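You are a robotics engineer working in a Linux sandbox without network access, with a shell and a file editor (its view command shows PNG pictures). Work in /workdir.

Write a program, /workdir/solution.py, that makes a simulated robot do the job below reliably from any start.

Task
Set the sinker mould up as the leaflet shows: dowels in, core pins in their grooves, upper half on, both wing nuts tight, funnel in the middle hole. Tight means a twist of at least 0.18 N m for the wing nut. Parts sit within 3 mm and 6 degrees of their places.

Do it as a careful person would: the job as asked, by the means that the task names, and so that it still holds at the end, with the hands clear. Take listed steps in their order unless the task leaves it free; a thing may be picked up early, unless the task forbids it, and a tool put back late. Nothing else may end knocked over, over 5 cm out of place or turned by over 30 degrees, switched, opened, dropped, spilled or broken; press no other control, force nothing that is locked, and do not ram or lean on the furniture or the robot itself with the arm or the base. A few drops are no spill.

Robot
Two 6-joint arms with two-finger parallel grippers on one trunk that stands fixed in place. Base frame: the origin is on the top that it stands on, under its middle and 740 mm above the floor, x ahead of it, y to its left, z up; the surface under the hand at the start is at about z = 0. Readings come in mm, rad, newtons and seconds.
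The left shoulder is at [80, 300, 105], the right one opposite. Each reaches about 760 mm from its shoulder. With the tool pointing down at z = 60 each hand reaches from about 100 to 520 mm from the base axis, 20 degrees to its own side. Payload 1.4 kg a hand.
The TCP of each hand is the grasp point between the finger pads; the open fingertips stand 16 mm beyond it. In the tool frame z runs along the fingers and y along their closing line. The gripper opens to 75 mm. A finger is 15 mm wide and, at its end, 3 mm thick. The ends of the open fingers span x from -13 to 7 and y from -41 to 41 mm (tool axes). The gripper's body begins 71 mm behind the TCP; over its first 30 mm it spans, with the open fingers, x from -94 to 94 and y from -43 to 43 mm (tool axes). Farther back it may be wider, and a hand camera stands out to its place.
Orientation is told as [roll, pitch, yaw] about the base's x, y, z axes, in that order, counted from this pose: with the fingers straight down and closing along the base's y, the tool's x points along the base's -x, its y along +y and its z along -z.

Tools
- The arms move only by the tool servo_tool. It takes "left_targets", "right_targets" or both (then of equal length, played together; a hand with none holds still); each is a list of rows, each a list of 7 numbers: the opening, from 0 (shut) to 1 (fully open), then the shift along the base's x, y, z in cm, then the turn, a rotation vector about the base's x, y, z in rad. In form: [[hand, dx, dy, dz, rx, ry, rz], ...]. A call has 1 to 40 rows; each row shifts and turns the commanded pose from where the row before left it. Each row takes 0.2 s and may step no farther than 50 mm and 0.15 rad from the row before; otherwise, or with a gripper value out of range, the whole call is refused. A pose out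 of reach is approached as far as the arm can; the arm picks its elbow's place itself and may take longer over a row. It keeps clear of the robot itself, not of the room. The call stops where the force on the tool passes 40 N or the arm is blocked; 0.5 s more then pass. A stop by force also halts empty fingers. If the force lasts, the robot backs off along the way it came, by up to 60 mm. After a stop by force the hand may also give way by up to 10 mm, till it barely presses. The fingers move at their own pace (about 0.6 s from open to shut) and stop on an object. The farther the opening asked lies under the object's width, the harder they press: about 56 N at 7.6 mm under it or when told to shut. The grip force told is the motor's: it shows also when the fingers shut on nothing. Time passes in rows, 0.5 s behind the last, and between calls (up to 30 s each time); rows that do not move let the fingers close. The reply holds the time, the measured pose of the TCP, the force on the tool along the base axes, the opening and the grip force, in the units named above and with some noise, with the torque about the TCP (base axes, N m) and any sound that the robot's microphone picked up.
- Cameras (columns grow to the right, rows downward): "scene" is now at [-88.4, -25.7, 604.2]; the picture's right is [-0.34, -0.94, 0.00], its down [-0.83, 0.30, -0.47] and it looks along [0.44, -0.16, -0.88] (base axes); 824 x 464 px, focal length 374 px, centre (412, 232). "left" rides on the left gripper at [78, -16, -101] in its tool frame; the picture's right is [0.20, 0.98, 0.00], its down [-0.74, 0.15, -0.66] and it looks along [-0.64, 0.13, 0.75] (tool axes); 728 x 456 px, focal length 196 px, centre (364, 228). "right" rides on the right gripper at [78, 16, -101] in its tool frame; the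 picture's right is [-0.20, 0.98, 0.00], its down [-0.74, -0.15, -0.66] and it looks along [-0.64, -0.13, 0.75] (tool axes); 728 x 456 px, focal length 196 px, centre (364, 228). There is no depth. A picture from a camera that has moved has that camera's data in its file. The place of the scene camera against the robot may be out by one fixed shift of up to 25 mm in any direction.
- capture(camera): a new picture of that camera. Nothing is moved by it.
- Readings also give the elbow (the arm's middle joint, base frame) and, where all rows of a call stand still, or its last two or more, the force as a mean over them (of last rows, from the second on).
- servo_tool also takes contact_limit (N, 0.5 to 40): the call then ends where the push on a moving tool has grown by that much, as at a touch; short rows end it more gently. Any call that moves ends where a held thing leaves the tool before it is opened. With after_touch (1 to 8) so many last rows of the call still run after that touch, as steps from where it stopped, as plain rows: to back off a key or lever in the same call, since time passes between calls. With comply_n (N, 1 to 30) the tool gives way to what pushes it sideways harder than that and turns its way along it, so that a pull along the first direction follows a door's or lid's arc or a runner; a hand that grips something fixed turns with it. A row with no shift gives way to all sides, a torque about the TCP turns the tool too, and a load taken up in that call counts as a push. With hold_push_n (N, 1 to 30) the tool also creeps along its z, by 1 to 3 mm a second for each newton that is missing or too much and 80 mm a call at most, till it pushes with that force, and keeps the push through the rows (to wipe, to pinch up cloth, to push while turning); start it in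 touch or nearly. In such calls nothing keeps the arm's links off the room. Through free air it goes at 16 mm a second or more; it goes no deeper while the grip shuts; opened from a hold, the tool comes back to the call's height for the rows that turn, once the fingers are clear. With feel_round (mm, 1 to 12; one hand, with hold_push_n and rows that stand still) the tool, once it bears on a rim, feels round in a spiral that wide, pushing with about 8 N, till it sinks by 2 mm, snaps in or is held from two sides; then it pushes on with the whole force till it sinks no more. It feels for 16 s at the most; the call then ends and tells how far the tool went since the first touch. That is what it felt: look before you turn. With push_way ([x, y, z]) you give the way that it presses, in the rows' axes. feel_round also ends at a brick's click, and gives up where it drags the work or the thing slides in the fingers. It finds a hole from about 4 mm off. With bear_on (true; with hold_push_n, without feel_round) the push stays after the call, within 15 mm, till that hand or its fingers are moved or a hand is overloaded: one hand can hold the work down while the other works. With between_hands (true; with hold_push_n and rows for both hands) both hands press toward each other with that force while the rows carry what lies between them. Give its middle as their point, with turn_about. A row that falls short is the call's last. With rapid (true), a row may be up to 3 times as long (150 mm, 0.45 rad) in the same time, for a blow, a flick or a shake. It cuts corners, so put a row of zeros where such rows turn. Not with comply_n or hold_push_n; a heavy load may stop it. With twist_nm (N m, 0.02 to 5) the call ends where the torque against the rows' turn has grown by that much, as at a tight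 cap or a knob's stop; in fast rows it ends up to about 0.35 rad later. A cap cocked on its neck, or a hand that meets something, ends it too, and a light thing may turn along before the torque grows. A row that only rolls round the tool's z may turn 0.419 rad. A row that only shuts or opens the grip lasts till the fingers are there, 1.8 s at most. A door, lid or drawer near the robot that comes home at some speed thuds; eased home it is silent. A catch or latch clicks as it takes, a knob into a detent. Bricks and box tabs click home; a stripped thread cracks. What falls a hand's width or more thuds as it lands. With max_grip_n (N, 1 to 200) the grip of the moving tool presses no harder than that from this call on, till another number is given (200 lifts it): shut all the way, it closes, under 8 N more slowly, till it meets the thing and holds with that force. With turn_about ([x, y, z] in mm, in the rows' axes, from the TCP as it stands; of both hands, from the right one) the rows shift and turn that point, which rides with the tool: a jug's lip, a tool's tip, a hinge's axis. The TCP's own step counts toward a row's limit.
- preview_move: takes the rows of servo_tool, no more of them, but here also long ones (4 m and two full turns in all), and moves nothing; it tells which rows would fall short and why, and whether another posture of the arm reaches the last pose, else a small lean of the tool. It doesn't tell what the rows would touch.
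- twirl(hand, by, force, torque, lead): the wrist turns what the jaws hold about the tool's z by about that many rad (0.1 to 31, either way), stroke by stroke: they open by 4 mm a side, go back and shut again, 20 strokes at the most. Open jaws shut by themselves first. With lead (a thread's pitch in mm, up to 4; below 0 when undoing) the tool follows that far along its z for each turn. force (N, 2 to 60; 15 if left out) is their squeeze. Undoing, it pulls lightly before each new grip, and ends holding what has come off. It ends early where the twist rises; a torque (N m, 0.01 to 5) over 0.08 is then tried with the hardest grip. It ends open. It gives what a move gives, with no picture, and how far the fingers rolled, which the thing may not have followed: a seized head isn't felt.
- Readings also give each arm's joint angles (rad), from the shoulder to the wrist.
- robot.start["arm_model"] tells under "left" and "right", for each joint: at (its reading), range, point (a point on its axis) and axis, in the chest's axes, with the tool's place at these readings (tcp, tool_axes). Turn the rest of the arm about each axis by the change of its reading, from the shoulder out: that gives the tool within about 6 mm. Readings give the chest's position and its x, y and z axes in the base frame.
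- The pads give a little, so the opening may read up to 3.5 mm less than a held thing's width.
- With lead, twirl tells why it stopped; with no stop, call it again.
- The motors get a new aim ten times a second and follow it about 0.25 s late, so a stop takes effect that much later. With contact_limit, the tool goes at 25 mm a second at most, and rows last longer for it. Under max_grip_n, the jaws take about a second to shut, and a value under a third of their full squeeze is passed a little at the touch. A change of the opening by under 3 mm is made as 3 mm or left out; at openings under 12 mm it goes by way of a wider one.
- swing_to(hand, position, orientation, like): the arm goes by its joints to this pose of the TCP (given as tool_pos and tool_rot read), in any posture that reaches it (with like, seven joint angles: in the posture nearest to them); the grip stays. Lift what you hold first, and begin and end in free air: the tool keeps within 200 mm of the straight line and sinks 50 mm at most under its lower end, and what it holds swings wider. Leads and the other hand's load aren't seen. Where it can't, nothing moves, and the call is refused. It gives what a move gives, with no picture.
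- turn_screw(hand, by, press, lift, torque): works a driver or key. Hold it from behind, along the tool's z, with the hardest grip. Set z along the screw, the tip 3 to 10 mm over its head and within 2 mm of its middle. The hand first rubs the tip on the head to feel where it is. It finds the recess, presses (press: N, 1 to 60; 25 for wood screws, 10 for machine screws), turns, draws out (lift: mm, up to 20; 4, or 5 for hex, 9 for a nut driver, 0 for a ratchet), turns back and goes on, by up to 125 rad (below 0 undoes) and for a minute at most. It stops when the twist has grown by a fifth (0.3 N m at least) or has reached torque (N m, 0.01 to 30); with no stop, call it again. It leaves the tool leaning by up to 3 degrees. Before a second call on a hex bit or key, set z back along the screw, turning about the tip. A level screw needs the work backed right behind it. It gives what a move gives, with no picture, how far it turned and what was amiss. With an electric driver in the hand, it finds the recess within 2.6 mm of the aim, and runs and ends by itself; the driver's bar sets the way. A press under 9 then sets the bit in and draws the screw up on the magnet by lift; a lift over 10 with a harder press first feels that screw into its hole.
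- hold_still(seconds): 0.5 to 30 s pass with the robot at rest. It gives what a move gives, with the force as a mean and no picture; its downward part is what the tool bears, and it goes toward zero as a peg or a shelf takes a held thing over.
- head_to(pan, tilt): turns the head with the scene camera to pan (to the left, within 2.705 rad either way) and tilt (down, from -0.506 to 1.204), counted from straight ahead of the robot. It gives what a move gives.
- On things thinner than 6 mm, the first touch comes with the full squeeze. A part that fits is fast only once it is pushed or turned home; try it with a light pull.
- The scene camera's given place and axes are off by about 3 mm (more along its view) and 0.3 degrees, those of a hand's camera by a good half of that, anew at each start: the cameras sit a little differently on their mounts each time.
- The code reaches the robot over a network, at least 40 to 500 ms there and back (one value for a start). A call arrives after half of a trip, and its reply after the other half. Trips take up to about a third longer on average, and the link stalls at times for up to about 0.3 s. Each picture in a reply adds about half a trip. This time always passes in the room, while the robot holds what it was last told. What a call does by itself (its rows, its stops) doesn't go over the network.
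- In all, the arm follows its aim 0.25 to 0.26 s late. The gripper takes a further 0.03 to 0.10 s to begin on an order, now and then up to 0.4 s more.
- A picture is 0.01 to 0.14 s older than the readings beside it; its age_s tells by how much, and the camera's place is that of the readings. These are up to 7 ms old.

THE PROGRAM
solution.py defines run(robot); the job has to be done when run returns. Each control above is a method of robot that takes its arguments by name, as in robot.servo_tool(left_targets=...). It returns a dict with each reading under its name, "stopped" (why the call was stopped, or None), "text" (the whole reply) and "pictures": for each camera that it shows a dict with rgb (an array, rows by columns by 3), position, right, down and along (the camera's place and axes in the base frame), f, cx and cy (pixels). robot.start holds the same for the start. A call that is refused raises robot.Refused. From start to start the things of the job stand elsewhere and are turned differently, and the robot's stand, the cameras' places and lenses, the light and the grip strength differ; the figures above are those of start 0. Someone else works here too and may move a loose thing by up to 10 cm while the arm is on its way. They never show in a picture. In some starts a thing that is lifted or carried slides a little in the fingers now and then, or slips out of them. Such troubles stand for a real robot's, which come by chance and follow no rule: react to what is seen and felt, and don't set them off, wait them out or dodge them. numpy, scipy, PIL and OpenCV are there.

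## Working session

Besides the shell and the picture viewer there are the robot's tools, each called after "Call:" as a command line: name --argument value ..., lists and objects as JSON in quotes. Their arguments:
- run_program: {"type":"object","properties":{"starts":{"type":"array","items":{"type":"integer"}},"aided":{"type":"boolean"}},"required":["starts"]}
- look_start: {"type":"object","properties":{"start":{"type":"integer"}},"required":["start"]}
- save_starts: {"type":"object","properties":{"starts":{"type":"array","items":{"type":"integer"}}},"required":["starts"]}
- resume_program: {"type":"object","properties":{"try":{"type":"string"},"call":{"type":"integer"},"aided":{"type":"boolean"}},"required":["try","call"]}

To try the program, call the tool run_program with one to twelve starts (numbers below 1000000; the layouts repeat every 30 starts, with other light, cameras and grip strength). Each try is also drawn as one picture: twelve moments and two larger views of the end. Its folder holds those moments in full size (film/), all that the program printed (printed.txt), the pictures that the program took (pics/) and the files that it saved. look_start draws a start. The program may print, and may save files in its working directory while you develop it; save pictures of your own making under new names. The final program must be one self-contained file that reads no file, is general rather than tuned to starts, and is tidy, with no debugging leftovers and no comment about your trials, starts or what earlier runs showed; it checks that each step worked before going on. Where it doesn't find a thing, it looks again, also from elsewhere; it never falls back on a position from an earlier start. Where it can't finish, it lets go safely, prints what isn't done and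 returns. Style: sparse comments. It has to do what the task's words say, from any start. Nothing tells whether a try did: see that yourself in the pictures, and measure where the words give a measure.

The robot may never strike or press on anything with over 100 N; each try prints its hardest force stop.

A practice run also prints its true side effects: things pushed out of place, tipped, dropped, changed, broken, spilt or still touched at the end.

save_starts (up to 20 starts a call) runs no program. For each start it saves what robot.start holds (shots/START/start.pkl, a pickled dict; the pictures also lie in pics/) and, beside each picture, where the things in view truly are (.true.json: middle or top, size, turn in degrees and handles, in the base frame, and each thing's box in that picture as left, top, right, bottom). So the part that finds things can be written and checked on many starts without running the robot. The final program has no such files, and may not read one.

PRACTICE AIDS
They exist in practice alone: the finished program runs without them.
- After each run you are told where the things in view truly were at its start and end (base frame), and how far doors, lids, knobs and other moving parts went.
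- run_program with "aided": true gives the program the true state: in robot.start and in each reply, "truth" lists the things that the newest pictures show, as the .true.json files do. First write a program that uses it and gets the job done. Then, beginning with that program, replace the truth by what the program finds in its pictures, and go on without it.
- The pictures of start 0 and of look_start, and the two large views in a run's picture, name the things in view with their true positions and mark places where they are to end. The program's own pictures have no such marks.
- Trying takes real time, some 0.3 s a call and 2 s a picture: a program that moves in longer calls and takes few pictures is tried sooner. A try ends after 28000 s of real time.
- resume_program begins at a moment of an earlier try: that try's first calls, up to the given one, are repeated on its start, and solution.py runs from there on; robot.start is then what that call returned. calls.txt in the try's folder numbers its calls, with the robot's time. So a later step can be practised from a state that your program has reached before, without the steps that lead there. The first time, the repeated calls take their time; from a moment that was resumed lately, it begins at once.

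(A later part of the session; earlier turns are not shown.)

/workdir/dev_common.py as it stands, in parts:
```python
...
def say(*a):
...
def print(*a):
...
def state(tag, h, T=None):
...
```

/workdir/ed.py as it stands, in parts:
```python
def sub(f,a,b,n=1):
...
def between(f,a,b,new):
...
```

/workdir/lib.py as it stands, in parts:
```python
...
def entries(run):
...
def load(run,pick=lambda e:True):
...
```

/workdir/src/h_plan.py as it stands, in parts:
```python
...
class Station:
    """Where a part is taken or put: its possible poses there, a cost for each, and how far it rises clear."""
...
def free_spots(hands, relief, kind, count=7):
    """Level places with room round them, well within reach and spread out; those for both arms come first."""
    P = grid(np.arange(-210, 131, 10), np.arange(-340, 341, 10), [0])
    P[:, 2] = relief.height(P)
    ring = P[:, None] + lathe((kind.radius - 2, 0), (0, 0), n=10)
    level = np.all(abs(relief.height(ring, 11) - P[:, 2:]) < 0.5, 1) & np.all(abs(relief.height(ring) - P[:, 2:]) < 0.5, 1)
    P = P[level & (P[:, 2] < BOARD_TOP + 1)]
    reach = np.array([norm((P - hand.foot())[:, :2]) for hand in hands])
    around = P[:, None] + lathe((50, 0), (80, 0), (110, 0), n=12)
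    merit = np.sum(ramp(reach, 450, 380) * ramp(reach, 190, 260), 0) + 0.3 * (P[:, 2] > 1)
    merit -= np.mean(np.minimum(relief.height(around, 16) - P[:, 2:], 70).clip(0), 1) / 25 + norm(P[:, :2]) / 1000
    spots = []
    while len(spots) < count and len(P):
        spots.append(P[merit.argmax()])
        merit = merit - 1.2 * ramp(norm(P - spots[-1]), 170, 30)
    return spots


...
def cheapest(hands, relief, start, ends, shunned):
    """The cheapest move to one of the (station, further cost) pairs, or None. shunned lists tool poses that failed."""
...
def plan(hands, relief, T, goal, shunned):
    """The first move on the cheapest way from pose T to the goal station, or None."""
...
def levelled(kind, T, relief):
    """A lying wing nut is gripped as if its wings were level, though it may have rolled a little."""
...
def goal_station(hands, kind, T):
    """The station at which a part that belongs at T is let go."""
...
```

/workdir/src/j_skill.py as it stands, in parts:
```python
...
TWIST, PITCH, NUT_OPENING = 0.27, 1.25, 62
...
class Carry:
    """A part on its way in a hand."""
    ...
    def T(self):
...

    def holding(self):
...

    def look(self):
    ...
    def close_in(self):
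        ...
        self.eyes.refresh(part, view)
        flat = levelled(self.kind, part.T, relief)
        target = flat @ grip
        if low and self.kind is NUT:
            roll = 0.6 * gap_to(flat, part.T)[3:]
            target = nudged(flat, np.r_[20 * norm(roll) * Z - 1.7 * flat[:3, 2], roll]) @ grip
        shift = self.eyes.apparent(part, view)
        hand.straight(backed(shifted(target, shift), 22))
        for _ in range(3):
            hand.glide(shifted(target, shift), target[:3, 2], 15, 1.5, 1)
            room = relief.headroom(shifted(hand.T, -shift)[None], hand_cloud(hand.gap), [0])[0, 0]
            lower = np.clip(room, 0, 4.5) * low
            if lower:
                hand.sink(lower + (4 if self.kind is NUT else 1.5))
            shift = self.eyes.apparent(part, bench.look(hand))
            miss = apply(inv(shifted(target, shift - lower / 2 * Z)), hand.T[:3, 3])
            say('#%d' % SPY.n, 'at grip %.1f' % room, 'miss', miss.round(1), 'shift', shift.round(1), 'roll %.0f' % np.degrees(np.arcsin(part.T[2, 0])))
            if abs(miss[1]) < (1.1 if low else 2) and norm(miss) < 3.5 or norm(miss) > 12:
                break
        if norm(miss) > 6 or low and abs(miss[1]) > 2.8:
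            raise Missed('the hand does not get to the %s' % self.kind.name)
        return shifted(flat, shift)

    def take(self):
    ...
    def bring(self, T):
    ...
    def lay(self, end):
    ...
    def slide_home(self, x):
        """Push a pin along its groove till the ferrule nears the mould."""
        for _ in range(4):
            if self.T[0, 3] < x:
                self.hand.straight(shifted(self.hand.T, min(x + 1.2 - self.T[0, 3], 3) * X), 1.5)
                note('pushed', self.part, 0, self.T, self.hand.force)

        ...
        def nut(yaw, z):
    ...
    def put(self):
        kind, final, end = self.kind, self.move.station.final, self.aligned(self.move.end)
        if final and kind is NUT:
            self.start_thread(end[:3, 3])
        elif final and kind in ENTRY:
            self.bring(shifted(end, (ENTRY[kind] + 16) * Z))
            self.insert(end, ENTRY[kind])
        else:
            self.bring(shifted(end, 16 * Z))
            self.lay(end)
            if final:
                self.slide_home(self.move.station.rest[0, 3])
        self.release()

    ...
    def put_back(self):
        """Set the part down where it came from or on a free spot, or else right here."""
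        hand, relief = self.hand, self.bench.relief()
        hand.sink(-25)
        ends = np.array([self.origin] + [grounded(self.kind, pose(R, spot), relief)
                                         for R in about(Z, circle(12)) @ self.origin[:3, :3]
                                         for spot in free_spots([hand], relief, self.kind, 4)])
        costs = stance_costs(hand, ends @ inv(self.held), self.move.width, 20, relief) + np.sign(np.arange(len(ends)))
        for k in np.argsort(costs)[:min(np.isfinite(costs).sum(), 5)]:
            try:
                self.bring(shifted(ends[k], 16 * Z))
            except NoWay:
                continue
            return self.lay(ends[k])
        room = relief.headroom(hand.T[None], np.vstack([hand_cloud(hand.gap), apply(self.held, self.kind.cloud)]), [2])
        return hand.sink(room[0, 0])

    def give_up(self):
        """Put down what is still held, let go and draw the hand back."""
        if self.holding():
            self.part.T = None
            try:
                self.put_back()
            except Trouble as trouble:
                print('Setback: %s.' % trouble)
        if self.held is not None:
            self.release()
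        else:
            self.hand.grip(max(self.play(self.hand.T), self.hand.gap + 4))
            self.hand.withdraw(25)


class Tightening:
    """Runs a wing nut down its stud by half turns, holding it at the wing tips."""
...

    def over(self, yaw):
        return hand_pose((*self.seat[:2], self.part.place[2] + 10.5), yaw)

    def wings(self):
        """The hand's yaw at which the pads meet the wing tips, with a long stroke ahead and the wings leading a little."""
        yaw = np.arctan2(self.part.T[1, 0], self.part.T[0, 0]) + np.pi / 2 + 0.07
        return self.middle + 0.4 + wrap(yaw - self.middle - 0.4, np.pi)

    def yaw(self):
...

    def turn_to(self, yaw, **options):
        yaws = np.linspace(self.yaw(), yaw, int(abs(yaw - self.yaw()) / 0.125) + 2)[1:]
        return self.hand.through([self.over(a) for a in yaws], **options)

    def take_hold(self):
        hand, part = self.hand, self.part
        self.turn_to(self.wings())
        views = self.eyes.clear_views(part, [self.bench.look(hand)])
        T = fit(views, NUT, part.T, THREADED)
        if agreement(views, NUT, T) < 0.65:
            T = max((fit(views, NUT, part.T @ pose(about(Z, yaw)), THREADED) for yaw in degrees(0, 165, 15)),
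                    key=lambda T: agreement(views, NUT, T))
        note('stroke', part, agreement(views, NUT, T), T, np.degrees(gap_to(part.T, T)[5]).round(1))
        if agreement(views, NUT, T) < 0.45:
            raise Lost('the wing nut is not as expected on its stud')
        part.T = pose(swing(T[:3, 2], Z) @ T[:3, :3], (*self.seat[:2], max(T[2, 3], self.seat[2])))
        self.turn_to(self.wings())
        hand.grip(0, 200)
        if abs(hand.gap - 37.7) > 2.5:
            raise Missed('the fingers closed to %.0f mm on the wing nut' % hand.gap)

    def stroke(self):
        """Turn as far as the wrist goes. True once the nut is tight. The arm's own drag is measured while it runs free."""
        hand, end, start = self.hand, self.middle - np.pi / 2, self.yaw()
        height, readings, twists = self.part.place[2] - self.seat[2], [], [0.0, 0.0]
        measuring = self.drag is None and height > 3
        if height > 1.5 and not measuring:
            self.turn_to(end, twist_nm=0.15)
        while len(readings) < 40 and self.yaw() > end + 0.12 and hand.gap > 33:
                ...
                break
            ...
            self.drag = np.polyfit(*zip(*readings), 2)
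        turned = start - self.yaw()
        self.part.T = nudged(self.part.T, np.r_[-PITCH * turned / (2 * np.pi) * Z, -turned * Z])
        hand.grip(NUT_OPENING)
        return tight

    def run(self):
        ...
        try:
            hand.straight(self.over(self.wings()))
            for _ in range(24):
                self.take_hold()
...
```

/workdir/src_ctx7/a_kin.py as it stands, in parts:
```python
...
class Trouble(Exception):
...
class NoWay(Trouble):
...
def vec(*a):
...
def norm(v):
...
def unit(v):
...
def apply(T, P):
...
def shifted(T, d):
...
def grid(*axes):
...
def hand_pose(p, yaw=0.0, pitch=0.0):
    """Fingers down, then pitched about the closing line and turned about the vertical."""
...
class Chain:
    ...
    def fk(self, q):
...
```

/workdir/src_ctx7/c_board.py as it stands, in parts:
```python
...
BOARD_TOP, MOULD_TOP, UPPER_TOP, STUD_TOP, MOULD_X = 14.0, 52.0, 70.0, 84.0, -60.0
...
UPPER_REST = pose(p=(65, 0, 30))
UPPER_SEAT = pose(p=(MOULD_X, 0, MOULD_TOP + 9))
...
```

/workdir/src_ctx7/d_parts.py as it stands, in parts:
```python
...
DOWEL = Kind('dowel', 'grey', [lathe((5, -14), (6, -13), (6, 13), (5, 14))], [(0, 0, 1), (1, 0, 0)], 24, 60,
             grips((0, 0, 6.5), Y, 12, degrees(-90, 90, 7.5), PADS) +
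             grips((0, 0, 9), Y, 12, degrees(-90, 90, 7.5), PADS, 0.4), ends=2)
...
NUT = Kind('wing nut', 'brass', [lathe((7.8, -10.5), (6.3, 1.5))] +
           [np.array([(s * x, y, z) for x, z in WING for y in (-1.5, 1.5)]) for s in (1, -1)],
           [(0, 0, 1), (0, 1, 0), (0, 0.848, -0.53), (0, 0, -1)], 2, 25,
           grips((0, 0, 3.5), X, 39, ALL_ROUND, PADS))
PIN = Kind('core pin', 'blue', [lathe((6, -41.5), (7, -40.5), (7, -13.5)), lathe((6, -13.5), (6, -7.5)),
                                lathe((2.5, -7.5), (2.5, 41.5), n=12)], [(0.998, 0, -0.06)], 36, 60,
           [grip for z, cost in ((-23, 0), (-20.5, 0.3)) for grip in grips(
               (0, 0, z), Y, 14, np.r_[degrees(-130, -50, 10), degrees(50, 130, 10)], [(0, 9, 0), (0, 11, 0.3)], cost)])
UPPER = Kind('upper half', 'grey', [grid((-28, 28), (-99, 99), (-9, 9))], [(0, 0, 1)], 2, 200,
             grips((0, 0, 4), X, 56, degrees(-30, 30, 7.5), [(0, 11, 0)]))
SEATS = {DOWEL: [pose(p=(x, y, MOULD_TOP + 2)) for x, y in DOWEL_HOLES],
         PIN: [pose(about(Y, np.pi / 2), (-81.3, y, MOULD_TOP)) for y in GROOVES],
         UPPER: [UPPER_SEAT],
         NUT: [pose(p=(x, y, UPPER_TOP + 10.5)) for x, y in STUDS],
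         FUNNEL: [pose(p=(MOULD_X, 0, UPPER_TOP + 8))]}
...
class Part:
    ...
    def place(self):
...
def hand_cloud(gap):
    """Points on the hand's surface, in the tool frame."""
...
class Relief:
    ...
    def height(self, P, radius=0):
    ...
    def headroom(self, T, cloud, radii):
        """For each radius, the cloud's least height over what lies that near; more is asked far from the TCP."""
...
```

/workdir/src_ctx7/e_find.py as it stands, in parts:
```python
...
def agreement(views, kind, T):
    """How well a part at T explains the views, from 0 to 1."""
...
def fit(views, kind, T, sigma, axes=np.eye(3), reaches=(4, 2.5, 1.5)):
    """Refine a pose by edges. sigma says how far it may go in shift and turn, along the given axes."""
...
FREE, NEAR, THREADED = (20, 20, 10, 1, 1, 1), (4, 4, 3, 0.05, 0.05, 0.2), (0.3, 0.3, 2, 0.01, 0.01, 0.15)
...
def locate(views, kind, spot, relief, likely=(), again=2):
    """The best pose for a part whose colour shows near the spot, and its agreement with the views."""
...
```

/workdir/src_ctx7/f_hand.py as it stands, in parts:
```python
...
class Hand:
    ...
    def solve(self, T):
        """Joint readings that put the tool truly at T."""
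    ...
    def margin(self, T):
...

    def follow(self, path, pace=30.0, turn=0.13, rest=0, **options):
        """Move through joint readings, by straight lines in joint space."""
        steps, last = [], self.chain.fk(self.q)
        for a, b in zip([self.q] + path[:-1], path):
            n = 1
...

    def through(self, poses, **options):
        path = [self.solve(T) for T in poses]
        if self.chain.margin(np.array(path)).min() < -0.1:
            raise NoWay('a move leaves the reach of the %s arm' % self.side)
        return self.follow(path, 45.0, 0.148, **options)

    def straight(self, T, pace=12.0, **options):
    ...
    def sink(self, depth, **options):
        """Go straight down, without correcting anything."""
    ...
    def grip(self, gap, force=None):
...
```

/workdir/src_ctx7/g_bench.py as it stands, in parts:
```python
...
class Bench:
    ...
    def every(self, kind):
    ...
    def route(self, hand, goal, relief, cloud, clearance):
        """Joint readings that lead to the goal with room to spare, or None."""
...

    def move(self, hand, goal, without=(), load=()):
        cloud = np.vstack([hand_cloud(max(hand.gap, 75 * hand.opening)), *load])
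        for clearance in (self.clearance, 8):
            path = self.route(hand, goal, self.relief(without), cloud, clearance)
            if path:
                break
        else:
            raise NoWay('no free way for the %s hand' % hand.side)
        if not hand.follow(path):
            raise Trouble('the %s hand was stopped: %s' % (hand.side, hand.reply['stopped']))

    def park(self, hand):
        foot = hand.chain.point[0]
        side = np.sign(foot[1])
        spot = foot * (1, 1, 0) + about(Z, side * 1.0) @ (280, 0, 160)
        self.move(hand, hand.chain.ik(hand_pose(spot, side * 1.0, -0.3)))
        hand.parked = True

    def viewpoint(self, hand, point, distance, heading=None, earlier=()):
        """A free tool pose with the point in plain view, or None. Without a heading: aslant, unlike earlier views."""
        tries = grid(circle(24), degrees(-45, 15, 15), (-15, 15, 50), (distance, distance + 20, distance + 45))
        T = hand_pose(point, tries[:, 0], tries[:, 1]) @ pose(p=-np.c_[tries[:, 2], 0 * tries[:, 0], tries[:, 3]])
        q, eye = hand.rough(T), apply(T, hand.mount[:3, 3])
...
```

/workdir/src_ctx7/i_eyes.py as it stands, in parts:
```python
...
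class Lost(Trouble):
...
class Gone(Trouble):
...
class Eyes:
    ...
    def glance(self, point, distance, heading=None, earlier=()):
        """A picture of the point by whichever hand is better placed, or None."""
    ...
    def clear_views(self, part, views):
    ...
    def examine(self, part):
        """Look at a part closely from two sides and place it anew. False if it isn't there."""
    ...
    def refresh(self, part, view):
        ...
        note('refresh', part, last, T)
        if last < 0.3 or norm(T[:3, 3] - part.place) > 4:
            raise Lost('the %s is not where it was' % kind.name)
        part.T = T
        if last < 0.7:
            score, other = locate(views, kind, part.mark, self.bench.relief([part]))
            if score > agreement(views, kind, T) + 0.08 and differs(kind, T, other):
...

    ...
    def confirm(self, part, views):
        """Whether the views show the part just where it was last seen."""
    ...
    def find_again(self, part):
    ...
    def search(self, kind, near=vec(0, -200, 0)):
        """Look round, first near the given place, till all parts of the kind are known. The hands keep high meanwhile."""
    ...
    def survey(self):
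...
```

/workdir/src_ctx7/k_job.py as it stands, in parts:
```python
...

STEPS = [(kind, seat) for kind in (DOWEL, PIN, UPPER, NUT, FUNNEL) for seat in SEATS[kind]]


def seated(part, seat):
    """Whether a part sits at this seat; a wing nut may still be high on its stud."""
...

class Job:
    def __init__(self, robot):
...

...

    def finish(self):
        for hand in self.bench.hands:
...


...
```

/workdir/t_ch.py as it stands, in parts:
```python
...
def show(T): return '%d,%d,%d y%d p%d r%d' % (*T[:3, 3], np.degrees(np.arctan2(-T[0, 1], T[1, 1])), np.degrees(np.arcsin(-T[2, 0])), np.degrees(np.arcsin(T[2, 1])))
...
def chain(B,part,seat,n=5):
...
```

```bash
cd /workdir; sed -i "1s/.*/from t_ch import */" t_sp.py; python3 t_sp.py
```

```text
035_start98 post [-335.   -6.]
   (-210, 40, 89) [11.6, 11.6, 11.8, 13.3, 13.8]
   (50, 240, 89) [11.6, 11.6, 11.6, 11.7, 12.2, 12.3, 12.5, 12.6, 13.3, 13.9, 14.9]
   (30, -240, 89) [12.2, 12.2, 12.3, 12.3, 12.6, 12.6, 12.7, 12.7, 12.9, 12.9, 13.2, 13.9]
   (50, 100, 89) [11.6, 11.6, 11.6, 12.4, 12.5, 13.4, 13.6, 13.8, 14.9, 15.2, 17.0]
   (40, -100, 89) [12.2, 12.2, 12.2, 12.4, 12.4, 13.4, 14.4, 14.6, 16.6, 22.6]
   (-210, -50, 89) [12.3, 12.3, 12.3, 12.8, 13.7]
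   (-60, -32, 89) [11.5, 11.6, 11.6, 11.6, 11.7, 12.0, 12.2, 12.2, 12.2, 12.9, 13.7, 15.1]
   (-60, 32, 89) [11.6, 11.6, 11.6, 11.6, 11.6, 11.7, 12.0, 12.3, 12.4, 12.7, 14.2, 14.8]
035_start110 post [-345.  -96.]
   (-200, -150, 89) [12.3, 12.4, 12.5, 12.7, 12.7, 12.9, 12.9, 13.1, 13.4]
   (80, 120, 89) [12.1, 12.1, 12.3, 12.4, 12.6, 13.0, 13.5, 13.7, 14.3, 14.4, 15.5]
   (30, -240, 89) [12.3, 12.9, 12.9, 13.0, 13.2, 13.2, 13.3, 13.5, 13.5, 13.6, 13.8, 14.9]
   (-200, -40, 89) [12.2, 12.2, 12.3, 12.4, 12.7, 13.1, 13.3, 13.6, 13.9]
   (40, 240, 89) [12.2, 12.2, 12.3, 12.4, 12.5, 12.6, 12.7, 12.7, 13.0, 13.0, 13.0, 13.0]
   (10, -40, 89) [12.6, 12.8, 13.5, 13.7, 14.8, 15.6]
   (-60, -32, 89) [12.0, 12.1, 12.1, 12.2, 12.2, 12.3, 12.8, 12.8, 12.9, 13.0, 14.6]
   (-60, 32, 89) [12.1, 12.1, 12.1, 12.1, 12.1, 12.2, 12.7, 12.9, 13.3, 13.3, 13.8, 14.4]
035_start106 post [-332.    2.]
   (-200, 40, 89) [11.6, 11.6, 11.8, 12.1]
   (100, 240, 89) [11.6, 11.6, 11.8, 11.8, 11.9, 12.4, 12.5, 13.1, 13.4, 13.6, 14.6, 14.8]
   (70, -240, 89) [12.0, 12.2, 12.2, 12.3, 13.1, 13.3, 13.7, 14.1, 15.5]
   (40, 100, 89) [11.6, 11.6, 11.6, 12.3, 12.4, 13.0, 13.3, 13.7, 13.8, 14.3, 16.3]
   (50, -100, 89) [12.1, 12.2, 12.2, 12.4, 12.8, 13.4, 13.6, 14.5, 14.6, 16.5]
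   (-20, 340, 89) [11.6, 11.6, 11.7, 11.7, 11.8, 11.8, 11.8, 11.9, 11.9, 12.0, 12.0, 12.1]
   (-60, -32, 89) [12.3, 12.4, 12.4, 12.4, 12.4, 12.5, 12.9, 12.9, 12.9, 13.4, 14.2, 14.9]
   (-60, 32, 89) [12.3, 12.3, 12.3, 12.3, 12.3, 12.5, 12.6, 12.9, 13.0, 13.1, 14.0, 15.1]
034_start72 post [-307.    2.]
   (50, 240, 89) [11.8, 12.1, 12.1, 12.2, 12.2, 12.3, 12.7, 13.1, 13.1, 14.3, 14.8]
   (10, 0, 89) [12.3, 12.5, 12.5, 12.8, 13.2, 13.8]
   (70, -240, 89) [11.5, 11.5, 12.2, 12.3, 12.4, 12.6, 13.3, 14.1, 15.0]
   (-210, -40, 89) [16.9, 18.4]
   (130, 340, 89) [11.8, 11.9, 12.0, 12.1, 12.2, 12.2, 12.4, 12.4, 12.5, 12.8, 13.4, 13.8]
   (90, 120, 89) [11.9, 12.1, 12.1, 12.3, 12.4, 13.1, 13.5, 14.0, 14.0, 14.7, 15.3, 18.1]
   (-60, -32, 89) [11.6, 11.6, 11.6, 11.6, 11.7, 11.9, 12.2, 12.3, 12.4, 12.5, 13.2, 13.9]
   (-60, 32, 89) [11.6, 11.6, 11.6, 11.6, 11.7, 12.1, 12.3, 12.3, 12.3, 12.6, 13.1, 14.0]
034_start81 post [-346.  114.]
   (-180, 180, 89) [12.1, 12.1, 12.8, 13.2, 13.3, 15.3, 16.9, 17.8, 21.5]
   (50, 240, 89) [11.7, 11.7, 12.0, 12.3, 12.6, 12.7, 13.2, 13.6, 14.3, 14.8, 15.0]
   (50, -240, 89) [11.4, 11.6, 11.7, 11.7, 11.8, 12.0, 12.6, 13.2, 13.3, 14.9]
   (60, -30, 89) [11.4, 11.4, 11.9, 11.9, 12.0, 12.4, 13.0, 13.2, 14.0, 14.9, 14.9, 21.4]
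   (-210, 50, 89) [11.5, 11.5, 11.6, 11.6, 12.0, 12.7, 12.8, 17.1, 17.5, 20.6]
   (-80, -340, 89) [11.4, 11.4, 11.4, 11.5, 11.5, 11.6, 11.6, 11.6, 11.6, 11.7, 11.7, 11.7]
   (-60, -32, 89) [11.7, 11.8, 11.8, 12.0, 12.0, 12.0, 12.0, 12.4, 12.6, 13.1, 13.2, 13.6]
   (-60, 32, 89) [11.6, 11.8, 12.0, 12.0, 12.0, 12.1, 12.5, 12.6, 12.6, 12.7, 13.8]
```

```bash
cd /workdir; python3 - <<'EOF'
from ed import *
# moves counted from a given start
sub('f_hand.py','''    def follow(self, path, pace=30.0, turn=0.13, rest=0, **options):
        """Move through joint readings, by straight lines in joint space."""
        steps, last = [], self.chain.fk(self.q)
        for a, b in zip([self.q] + path[:-1], path):''','''    def follow(self, path, pace=30.0, turn=0.13, rest=0, **options):
        """Make the steps that lead from the first of these joint readings through the others."""
        steps, last = [], self.chain.fk(path[0])
        for a, b in zip(path, path[1:]):''')
sub('f_hand.py','''    def through(self, poses, **options):
        path = [self.solve(T) for T in poses]''','''    def through(self, poses, start=None, **options):
        """Move through true poses. Given a start, the steps count from there and leave any offset from it as it is."""
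        path = [self.solve(T) for T in poses]''')
sub('f_hand.py',"return self.follow(path, 45.0, 0.148, **options)","return self.follow([self.q if start is None else self.solve(start)] + path, 45.0, 0.148, **options)")
between('g_bench.py','    def move(self, hand, goal','    def park(','''    def move(self, hand, goal, without=(), load=()):
        cloud, relief = np.vstack([hand_cloud(max(hand.gap, 75 * hand.opening)), *load]), self.relief(without)
        for clearance in (self.clearance, 8, 8, 8):
            path = self.route(hand, goal, relief, cloud, clearance)
            if path and hand.follow([hand.q] + path):
                return
            if path:
                raise Trouble('the %s hand was stopped: %s' % (hand.side, hand.reply['stopped']))
            if clearance == 8 and not self.edge_away(hand, relief, cloud):
                break
        raise NoWay('no free way for the %s hand' % hand.side)

    def edge_away(self, hand, relief, cloud):
        """Take a short step out of a tight spot. False if no step gains room."""
        steps = 25 * unit(grid((0, -1, 1), (0, -1, 1), (0, 1)))
        P = apply(hand.T, cloud) + np.multiply.outer((0.3, 0.6, 1), steps)[:, :, None]
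        near, touching = ((relief.height(P, r) + r / 2 - P[..., 2]).clip(0, 10).sum(-1) for r in (16, 2))
        possible = (touching.max(0) <= touching[0, 0]) & (hand.margin(shifted(hand.T, steps)) > 0)
        k = np.where(possible, near.sum(0) + 5 * touching.sum(0), np.inf).argmin()
        return k > 0 and hand.straight(shifted(hand.T, steps[k]))

''')
sub('h_plan.py',"P = P[level & (P[:, 2] < BOARD_TOP + 1)]","P = P[level & (P[:, 2] < BOARD_TOP + 1) & (norm(P - hands[0].base[:3, 3]) > 190)]")
sub('j_skill.py',"return hand.sink(room[0, 0])","return hand.sink(max(room[0, 0], 0))")
sub('i_eyes.py',"        if last < 0.3 or norm(","        grazing = unit(view.T[:3, 3] - part.place)[2] < 0.4\n        if last < (0.12 if grazing else 0.3) or norm(")
sub('i_eyes.py',"        if last < 0.7:\n","        if last < 0.7 and not grazing:\n")
# tightening
between('j_skill.py','    def over(self, yaw):','    def wings(','''    def over(self, yaw, rise=0.0):
        return hand_pose((*self.seat[:2], self.part.place[2] + 11 + rise), yaw)

''')
between('j_skill.py','    def turn_to(self, yaw','        views = self.eyes.clear_views(part, [self.bench.look(hand)])','''    def arc(self, yaw, rise=0.0):
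        return [self.over(a, rise) for a in np.linspace(self.yaw(), yaw, int(abs(yaw - self.yaw()) / 0.125) + 2)]

    def turn_to(self, yaw, **options):
        """Turn with the nut. The stud holds the hand in place, so correcting its place would only strain the arm."""
        start, *poses = self.arc(yaw)
        self.hand.through(poses, start, **options)

    def take_hold(self):
        hand, part = self.hand, self.part
        hand.through(self.arc(self.wings(), 9))
''')
sub('j_skill.py','''        self.turn_to(self.wings())
        hand.grip(0, 200)
''','''        for _ in range(3):
            hand.through(self.arc(self.wings())[1:])
            miss = (hand.T - self.over(0))[:3, 3]
            say('hold', miss.round(1))
            if norm(miss[:2]) < 3 and abs(miss[2]) < 3:
                break
        hand.grip(0, 200)
''')
sub('j_skill.py',"            hand.straight(self.over(self.wings()))\n","")
sub('j_skill.py',"        turned = start - self.yaw()\n","        turned = start - self.yaw()\n        state('stroke end', hand, self.over(self.yaw()))\n")
sub('j_skill.py',"        hand.grip(NUT_OPENING)\n        return tight","        hand.grip(NUT_OPENING)\n        state('opened', hand, self.over(self.yaw()))\n        return tight")
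# pins that only need a push
sub('j_skill.py','''        for _ in range(4):
            if self.T[0, 3] < x:
                self.hand.straight(shifted(self.hand.T, min(x + 1.2 - self.T[0, 3], 3) * X), 1.5)''','''        for _ in range(4):
            left = x - self.T[0, 3]
            if left > 0:
                self.hand.straight(shifted(self.hand.T, max(min(left + 1.2, 3), left - 1) * X), 1.5)''')
sub('j_skill.py','''            self.bring(shifted(end, 16 * Z))
            self.lay(end)
            if final:''','''            if self.move.lift:
                self.bring(shifted(end, 16 * Z))
                self.lay(end)
            if final:''')
sub('j_skill.py','''        """Set the part down where it came from or on a free spot, or else right here."""''','''        """Set the part down where it came from or on a free spot, or else right here."""''')
sub('j_skill.py',"        if self.holding():\n            self.part.T = None","        if self.holding() and self.move.lift:\n            self.part.T = None")
between('k_job.py','class Job:','    def finish(','''def grooved(part, seat):
    """Whether a pin lies in this seat's groove, though not far enough in."""
    off = part.place - seat[:3, 3]
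    return part.kind is PIN and -25 < off[0] < 0 and norm(off[1:] * (1, 0.6)) < 2.2 and part.T[0, 2] > 0.99


class Job:
    def __init__(self, robot):
        self.bench = Bench(robot)
        self.eyes = Eyes(self.bench)
        self.filled = [None] * len(STEPS)

    def first_move(self, part, seat, shunned):
        hands, relief = self.bench.hands, self.bench.relief([part])
        goal = goal_station(hands, part.kind, seat)
        if grooved(part, seat):
            return cheapest(hands, relief, Station(PIN, levelled(PIN, part.T, relief), 0), [(goal, 0)], shunned)
        if part.kind is PIN and self.filled[CLOSING]:
            raise Trouble('a core pin has left its groove in the closed mould')
        return plan(hands, relief, part.T, goal, shunned)

    def next_part(self, kind, seat, shunned):
        """A loose part of the kind, freshly looked at, and the first move for it; no move if it is at the seat."""
        bench = self.bench
        if all(part.done for part in bench.every(kind)) and not self.eyes.search(kind):
            raise Gone('a %s cannot be found' % kind.name)
        loose = [part for part in bench.every(kind) if not part.done]
        for part in sorted(loose, key=lambda part: (not part.handled, norm(part.place - seat[:3, 3]))):
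            unsure = part.handled or kind is NUT or not part.views
            if unsure and not (self.eyes.examine(part) or part.handled and self.eyes.examine(part)):
                self.eyes.find_again(part)
                raise Lost('the %s was not where it had been' % kind.name)
            if seated(part, seat):
                return part, None
            move = self.first_move(part, seat, shunned)
            if move:
                return part, move
            part.views, part.refusals = [], part.refusals + 1
        raise NoWay('no grip reaches the %s' % kind.name)

    def fill(self, kind, seat):
        """Bring a part of this kind to the seat, by as many moves as it takes. None if the mould would not close."""
        shunned, setbacks, moves = [], 0, 0
        while moves < (3 if kind is UPPER else 20):
            carry = None
            try:
                part, move = self.next_part(kind, seat, shunned)
                part.handled = True
                if move and moves and seat is UPPER_SEAT and abs(part.place[0] - MOULD_X) < 90:
                    self.fill(UPPER, UPPER_REST).done = False
                    return None
                if move:
                    say('PLAN', kind.name, '%.1f' % move.cost, move.hand.side, move.width, show(move.start @ move.grip), '->', show(move.end @ move.grip), move.station.final)
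                    carry = Carry(self.eyes, part, move)
                    carry.take()
                    moves += 1
                    carry.put()
                    shunned = []
                    continue
                if kind is NUT and not part.tight:
                    Tightening(self.eyes, part, seat).run()
                    part.tight = True
                    continue
                if kind is NUT and part.place[2] > seat[2, 3] + 2.5:
                    part.tight = False
                    raise Trouble('the wing nut is stuck above its seat')
                part.done, part.views = True, []
                return part
            except Trouble as trouble:
                print('Setback: %s.' % trouble)
                setbacks += 1
                if carry:
                    shunned.append(move.start @ move.grip)
                    carry.give_up()
                if setbacks > 10 or isinstance(trouble, Gone):
                    raise
        raise Trouble('the %s does not stay in its place' % kind.name)

    def review(self):
        """Look over what is in place and can be seen; what has shifted counts as not done. True if nothing has."""
        views, count = [], self.filled.count(None)
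        for _ in range(2):
            views += [view for view in [self.eyes.glance(vec(MOULD_X - 15, 0, MOULD_TOP), 90, None, views)] if view]
        for k, (part, (kind, seat)) in enumerate(zip(self.filled, STEPS)):
            if part and not (kind is DOWEL and self.filled[CLOSING]):
                part.done = self.eyes.confirm(part, views) or (self.eyes.examine(part) and seated(part, seat))
                if not part.done:
                    self.filled[k], part.tight = None, False
        return self.filled.count(None) == count

    def run(self):
        self.eyes.survey()
        for _ in range(len(STEPS) + 16):
            if all(self.filled):
                if self.review():
                    return
            else:
                k = self.filled.index(None)
                if k != CLOSING or self.review():
                    self.filled[k] = self.fill(*STEPS[k])
        raise Trouble('parts keep leaving their places')

''')
sub('k_job.py',"for seat in SEATS[kind]]\n","for seat in SEATS[kind]]\nCLOSING = len(SEATS[DOWEL] + SEATS[PIN])\n")
EOF
grep -n "follow(" src/*.py dev_sab.py; sed -n '/^class Tightening/,$p' src/j_skill.py
```

```text
src/f_hand.py:160:    def follow(self, path, pace=30.0, turn=0.13, rest=0, **options):
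src/f_hand.py:180:        return self.follow([self.q if start is None else self.solve(start)] + path, 45.0, 0.148, **options)
src/g_bench.py:170:            if path and hand.follow([hand.q] + path):
dev_sab.py:18:        hand.follow(list(q[:max(1, int(len(q) * rng().uniform(0.1, 0.9)))]))
class Tightening:
    """Runs a wing nut down its stud by half turns, holding it at the wing tips."""

    def __init__(self, eyes, part, seat):
        self.eyes, self.bench, self.part, self.seat = eyes, eyes.bench, part, seat[:3, 3]
        self.hand = min(turners(self.bench.hands, self.seat), key=lambda hand: norm(hand.foot() - self.seat))
        self.middle, self.drag = free_yaws(self.hand, self.seat).mean(), None

    def over(self, yaw, rise=0.0):
        return hand_pose((*self.seat[:2], self.part.place[2] + 11 + rise), yaw)

    def wings(self):
        """The hand's yaw at which the pads meet the wing tips, with a long stroke ahead and the wings leading a little."""
        yaw = np.arctan2(self.part.T[1, 0], self.part.T[0, 0]) + np.pi / 2 + 0.07
        return self.middle + 0.4 + wrap(yaw - self.middle - 0.4, np.pi)

    def yaw(self):
        return yaw_of(self.hand.T, self.middle)

    def arc(self, yaw, rise=0.0):
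        return [self.over(a, rise) for a in np.linspace(self.yaw(), yaw, int(abs(yaw - self.yaw()) / 0.125) + 2)]

    def turn_to(self, yaw, **options):
        """Turn with the nut. The stud holds the hand in place, so correcting its place would only strain the arm."""
        start, *poses = self.arc(yaw)
        self.hand.through(poses, start, **options)

    def take_hold(self):
        hand, part = self.hand, self.part
        hand.through(self.arc(self.wings(), 9))
        views = self.eyes.clear_views(part, [self.bench.look(hand)])
        T = fit(views, NUT, part.T, THREADED)
        if agreement(views, NUT, T) < 0.65:
            T = max((fit(views, NUT, part.T @ pose(about(Z, yaw)), THREADED) for yaw in degrees(0, 165, 15)),
                    key=lambda T: agreement(views, NUT, T))
        note('stroke', part, agreement(views, NUT, T), T, np.degrees(gap_to(part.T, T)[5]).round(1))
        if agreement(views, NUT, T) < 0.45:
            raise Lost('the wing nut is not as expected on its stud')
        part.T = pose(swing(T[:3, 2], Z) @ T[:3, :3], (*self.seat[:2], max(T[2, 3], self.seat[2])))
        for _ in range(3):
            hand.through(self.arc(self.wings())[1:])
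            miss = (hand.T - self.over(0))[:3, 3]
            say('hold', miss.round(1))
            if norm(miss[:2]) < 3 and abs(miss[2]) < 3:
                break
        hand.grip(0, 200)
        if abs(hand.gap - 37.7) > 2.5:
            raise Missed('the fingers closed to %.0f mm on the wing nut' % hand.gap)

    def stroke(self):
        """Turn as far as the wrist goes. True once the nut is tight. The arm's own drag is measured while it runs free."""
        hand, end, start = self.hand, self.middle - np.pi / 2, self.yaw()
        height, readings, twists = self.part.place[2] - self.seat[2], [], [0.0, 0.0]
        measuring = self.drag is None and height > 3
        if height > 1.5 and not measuring:
            self.turn_to(end, twist_nm=0.15)
        while len(readings) < 40 and self.yaw() > end + 0.12 and hand.gap > 33:
            self.turn_to(max(self.yaw() - (0.2 if twists[-1] < 0.08 else 0.08), end), rest=2)
            readings.append((self.yaw(), hand.torque[2]))
            twists.append(hand.torque[2] - (0.08 if self.drag is None else np.polyval(self.drag, self.yaw())))
            if min(twists[-1], twists[-2] + 0.05) > TWIST:
                break
        if readings: say('twists', np.array([t for _, t in readings]), hand.gap, hand.force)
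        tight = max(min(b, a + 0.05) for a, b in zip(twists, twists[1:])) > TWIST - 0.05 * (hand.gap <= 33)
        if measuring and len(readings) > 8 and not tight:
            self.drag = np.polyfit(*zip(*readings), 2)
        turned = start - self.yaw()
        state('stroke end', hand, self.over(self.yaw()))
        self.part.T = nudged(self.part.T, np.r_[-PITCH * turned / (2 * np.pi) * Z, -turned * Z])
        hand.grip(NUT_OPENING)
        state('opened', hand, self.over(self.yaw()))
        return tight

    def run(self):
        hand = self.hand
        hand.opening = NUT_OPENING / 75
        self.bench.travel(hand, backed(self.over(self.wings())))
        self.eyes.refresh(self.part, self.bench.look(hand))
        try:
            for _ in range(24):
                self.take_hold()
                if self.stroke():
                    return
            raise Trouble('the wing nut does not get tight')
        finally:
            if hand.gap < 50:
                hand.grip(NUT_OPENING)
            hand.withdraw(BACK_OFF)
```

```bash
cd /workdir; python3 - <<'EOF'
from ed import *
sub('j_skill.py',"            hand.through(self.arc(self.wings())[1:])\n","            hand.through(self.arc(self.wings(), 9)[1:-1] + [self.over(self.wings())])\n")
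sub('k_job.py','''                if move and moves and seat is UPPER_SEAT and abs(part.place[0] - MOULD_X) < 90:
                    self.fill(UPPER, UPPER_REST).done = False
                    return None
''','''                if move and moves and seat is UPPER_SEAT:
                    if abs(part.place[0] - MOULD_X) < 90:
                        self.fill(UPPER, UPPER_REST).done = False
                    return None
''')
sub('k_job.py','''by as many moves as it takes. None if the mould would not close."""''','''by as many moves as it takes.

        If the upper half does not get on at the first go, it is cleared away and None is given: what lies under it
        has to be checked first.
        """''')
sub('k_job.py',"            if part and not (kind is DOWEL and self.filled[CLOSING]):","            if part and not (kind in LOCKED_BY and self.filled[LOCKED_BY[kind]]):")
sub('k_job.py',"CLOSING = len(SEATS[DOWEL] + SEATS[PIN])\n","CLOSING = len(SEATS[DOWEL] + SEATS[PIN])\nLOCKED_BY = {DOWEL: CLOSING, UPPER: CLOSING + 1}\n")
sub('k_job.py',"Look over what is in place and can be seen;","Look over what is in place and could still move;")
between('k_job.py','    def run(self):','    def finish(','''    def run(self):
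        self.eyes.survey()
        tries = [0] * len(STEPS)
        while not (all(self.filled) and self.review()):
            k = self.filled.index(None)
            if k != CLOSING or self.review():
                tries[k] += 1
                if tries[k] > 4:
                    raise Trouble('the %s does not stay in its place' % STEPS[k][0].name)
                self.filled[k] = self.fill(*STEPS[k])

''')
EOF
sed -i 's/hand.follow(list(q\[/hand.follow([hand.q] + list(q[/' dev_sab.py
cat > t_esc.py <<'EOF'
from t_ch import *
run='035_start98'
B=bench(run,582); v=load(run,lambda e:e['n']==582)[0]; h=B.hands[1]
h.q=h.solve(v.tool); h.gap=38; h.opening=0
def straight(T): print('step',(T-h.T)[:3,3].round()); h.q=h.solve(T); return True
def follow(p): print('route',len(p)); return True
h.straight,h.follow=straight,follow
for dx in (0,-5,-10,-20):
    h.q=h.solve(shifted(v.tool,dx*X)); print(dx,B.relief().headroom(h.T[None],hand_cloud(38),(0,2,7,16)).ravel())
    try: B.park(h)
    except Trouble as t: print(t)
# pins under cover
for run,ns in (('035_start110',(897,899)),('035_start113',None),('034_start72',None),('034_start86',None),('034_start81',None)):
    if ns is None: ns=[e['n'] for e in entries(run)][-2:]
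    V=load(run,lambda e:e['n'] in ns); B=bench(run,ns[-1]); E=Eyes(B); J=Job.__new__(Job); J.bench=B; J.filled=[1]*len(STEPS)
    for p in B.every(UPPER): p.done=True
    for p,seat in zip(sorted(B.every(PIN),key=lambda p:p.place[1]),SEATS[PIN]):
        vs=E.clear_views(p,V); T=fit(vs,PIN,p.T,NEAR)
        sc,T2=locate(vs,PIN,p.mark,B.relief([p]),[p.T])
        t=min([t for t in V[-1].e['truth'] if t['name']=='core pin'] or [dict(centre=0*Z)],key=lambda t:norm(t['centre']-p.place))['centre']
        ok=E.confirm(p,V); keep=p.T
        p.T=shifted(seat,-8*X); m=J.first_move(p,seat,()); p.T=keep
        print(run,ok,'%.2f'%agreement(vs,PIN,T),(T-p.T)[:3,3].round(1),'| %.2f'%sc,T2[:3,3].round(1),t,m and '%.1f %s %s'%(m.cost,m.hand.side,show(m.start@m.grip)))
EOF
python3 t_esc.py
```

```text
0 [-292.05 -292.05 -292.05 -292.05]
step [18. 18.  0.]
route 3
-5 [-292.05 -292.05 -292.05 -292.05]
step [18. 18.  0.]
route 3
-10 [-292.05 -292.05 -292.05 -292.05]
step [18. 18.  0.]
route 3
-20 [-292.05 -292.05 -292.05 -292.05]
step [18. 18.  0.]
route 5
035_start110 False 0.72 [-1.6 -1.4 -0.2] | 0.77 [-83.7 -50.3  51.8] [-85. -51.  52.] 6.5 left -116,-49,62 y0 p20 r0
035_start110 False 0.67 [-4.7 -0.3  0.4] | 0.72 [-85.9 -16.8  52.6] [-89. -18.  52.] 6.5 left -116,-16,62 y0 p20 r0
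035_start110 False 0.70 [1.1 0.6 0.6] | 0.76 [-81.4  16.4  52.2] [-84.  16.  52.] 6.5 left -116,16,62 y0 p20 r0
035_start110 False 0.36 [-1.9 -0.   0.8] | 0.41 [-83.9  49.4  52.8] [-96.  48.  52.] 6.5 left -116,49,62 y0 p20 r0
035_start113 False 0.74 [-1.7  0.7  0.2] | 0.79 [-82.1 -50.   54. ] [-81. -50.  52.] 6.6 left -114,-49,62 y180 p-10 r0
035_start113 True 0.73 [-0.6  0.2  1.3] | 0.78 [-83.4 -16.7  53.2] [-83. -17.  52.] 7.1 left -114,-16,62 y180 p-10 r0
035_start113 False 0.71 [-0.9  0.1  1.4] | 0.76 [-82.8  16.   53. ] [-82.  16.  52.] 7.0 right -114,16,62 y180 p-10 r0
035_start113 False 0.72 [-0.3 -1.1  1. ] | 0.77 [-81.5  49.   53.1] [-81.  49.  52.] 6.6 right -114,49,62 y180 p-10 r0
034_start72 True 0.71 [-0.1  0.4  1.4] | 0.76 [-81.8 -49.5  53.6] [-81. -50.  52.] 5.9 left -112,-49,63 y180 p0 r0
034_start72 True 0.71 [-0.1  0.1  1.5] | 0.76 [-83.3 -16.6  53.5] [-83. -17.  52.] 6.4 left -112,-16,63 y180 p0 r0
034_start72 True 0.72 [-0.1 -0.2  1.3] | 0.77 [-82.8  16.4  53.4] [-82.  16.  52.] 6.5 right -112,16,63 y180 p0 r0
034_start72 True 0.74 [-0.7 -0.1  1.2] | 0.78 [-83.6  49.1  53.3] [-83.  49.  52.] 6.0 right -112,49,63 y180 p0 r0
034_start86 False 0.70 [-0.4 -1.7 -0.5] | 0.75 [-82.8 -51.3  50.6] [-83. -49.  52.] 6.9 left -117,-49,61 y0 p29 r0
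034_start86 False 0.68 [ 0.3 -1.2 -1.5] | 0.73 [-81.5 -17.6  50.8] [-81. -16.  52.] 6.9 left -117,-16,61 y0 p29 r0
034_start86 False 0.73 [ 0.6 -1.2 -1.3] | 0.79 [-81.4  15.8  51. ] [-81.  17.  52.] 7.4 right -116,16,62 y180 p-20 r0
034_start86 True 0.75 [ 0.1 -0.2 -0.9] | 0.81 [-81.1  49.1  51.1] [-81.  50.  52.] 7.5 left -117,49,61 y0 p29 r0
034_start81 False 0.70 [-1.6 -0.2  0.7] | 0.77 [-83.5 -49.4  53.6] [-83. -49.  52.] 7.5 right -117,-49,61 y0 p29 r0
034_start81 True 0.72 [ 0.6 -0.2  0.6] | 0.77 [-80.3 -16.5  52.5] [-81. -16.  52.] 7.3 left -116,-16,62 y180 p-20 r0
034_start81 True 0.73 [ 0.1 -0.   0.3] | 0.78 [-81.1  16.1  52.8] [-81.  16.  52.] 6.8 left -114,16,62 y180 p-10 r0
034_start81 True 0.71 [0.7 0.3 0.1] | 0.76 [-82.   49.4  52.6] [-82.  49.  52.] 6.9 left -114,49,62 y180 p-10 r0
```

```bash
cd /workdir && ls && wc -l src/* && cat mk.sh final.py ed.py
```

```text
G.pkl
G2.pkl
__pycache__
ba0.py
ba1.py
ba2.py
dev_common.py
dev_exp1.py
dev_exp10.py
dev_exp11.py
dev_exp12.py
dev_exp2.py
dev_exp3.py
dev_exp4.py
dev_exp5.py
dev_exp6.py
dev_exp7.py
dev_exp8.py
dev_exp9.py
dev_sab.py
ed.py
em.py
f.sh
final.py
fing.py
lib.py
mk.sh
mont.py
o.png
pics
reg.pkl
runs
sh.sh
shots
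solution.py
src
src_ctx5
src_ctx6
src_ctx7
src_old
start0
t_a.py
t_a1.py
t_a2.py
t_a3.py
t_a4.py
t_a5.py
t_c.py
t_c2.py
t_ch.py
t_d.py
t_d2.py
t_e.py
t_esc.py
t_f.py
t_g.py
t_gs.py
t_h.py
t_h2.py
t_kin.py
t_p.py
t_pl.py
t_s2.py
t_s3.py
t_sc.py
t_scene.py
t_sh.py
t_sl.py
t_sp.py
t_st.py
t_up.py
t_v.py
t_x.py
   161 src/a_kin.py
   226 src/b_view.py
    52 src/c_board.py
   161 src/d_parts.py
   243 src/e_find.py
   212 src/f_hand.py
   213 src/g_bench.py
   238 src/h_plan.py
   149 src/i_eyes.py
   311 src/j_skill.py
   148 src/k_job.py
  2114 total
#!/bin/bash
cd /workdir; cat src/[a-y]_*.py "$@" > solution.py; python3 -m py_compile solution.py
import glob,re,sys
src=''.join(open(f).read() for f in sorted(glob.glob('/workdir/src/[a-y]_*.py')))
drop=re.compile(r'^\s*(note\(|state\(|say\(|mark\(self\)|if readings: say\(|view\.fit = |view\.jump = |before = hand\.T$)')
out='\n'.join(l for l in src.split('\n') if not drop.match(l))
open(sys.argv[1] if len(sys.argv)>1 else '/workdir/solution.py','w').write(out)
compile(out,'solution.py','exec')
def sub(f,a,b,n=1):
    s=open('src/'+f).read(); assert s.count(a)>=1,(f,a); open('src/'+f,'w').write(s.replace(a,b) if n==0 else s.replace(a,b,n))
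def between(f,a,b,new):
    s=open('src/'+f).read(); i=s.index(a); j=s.index(b,i) if b else len(s); open('src/'+f,'w').write(s[:i]+new+s[j:])
```

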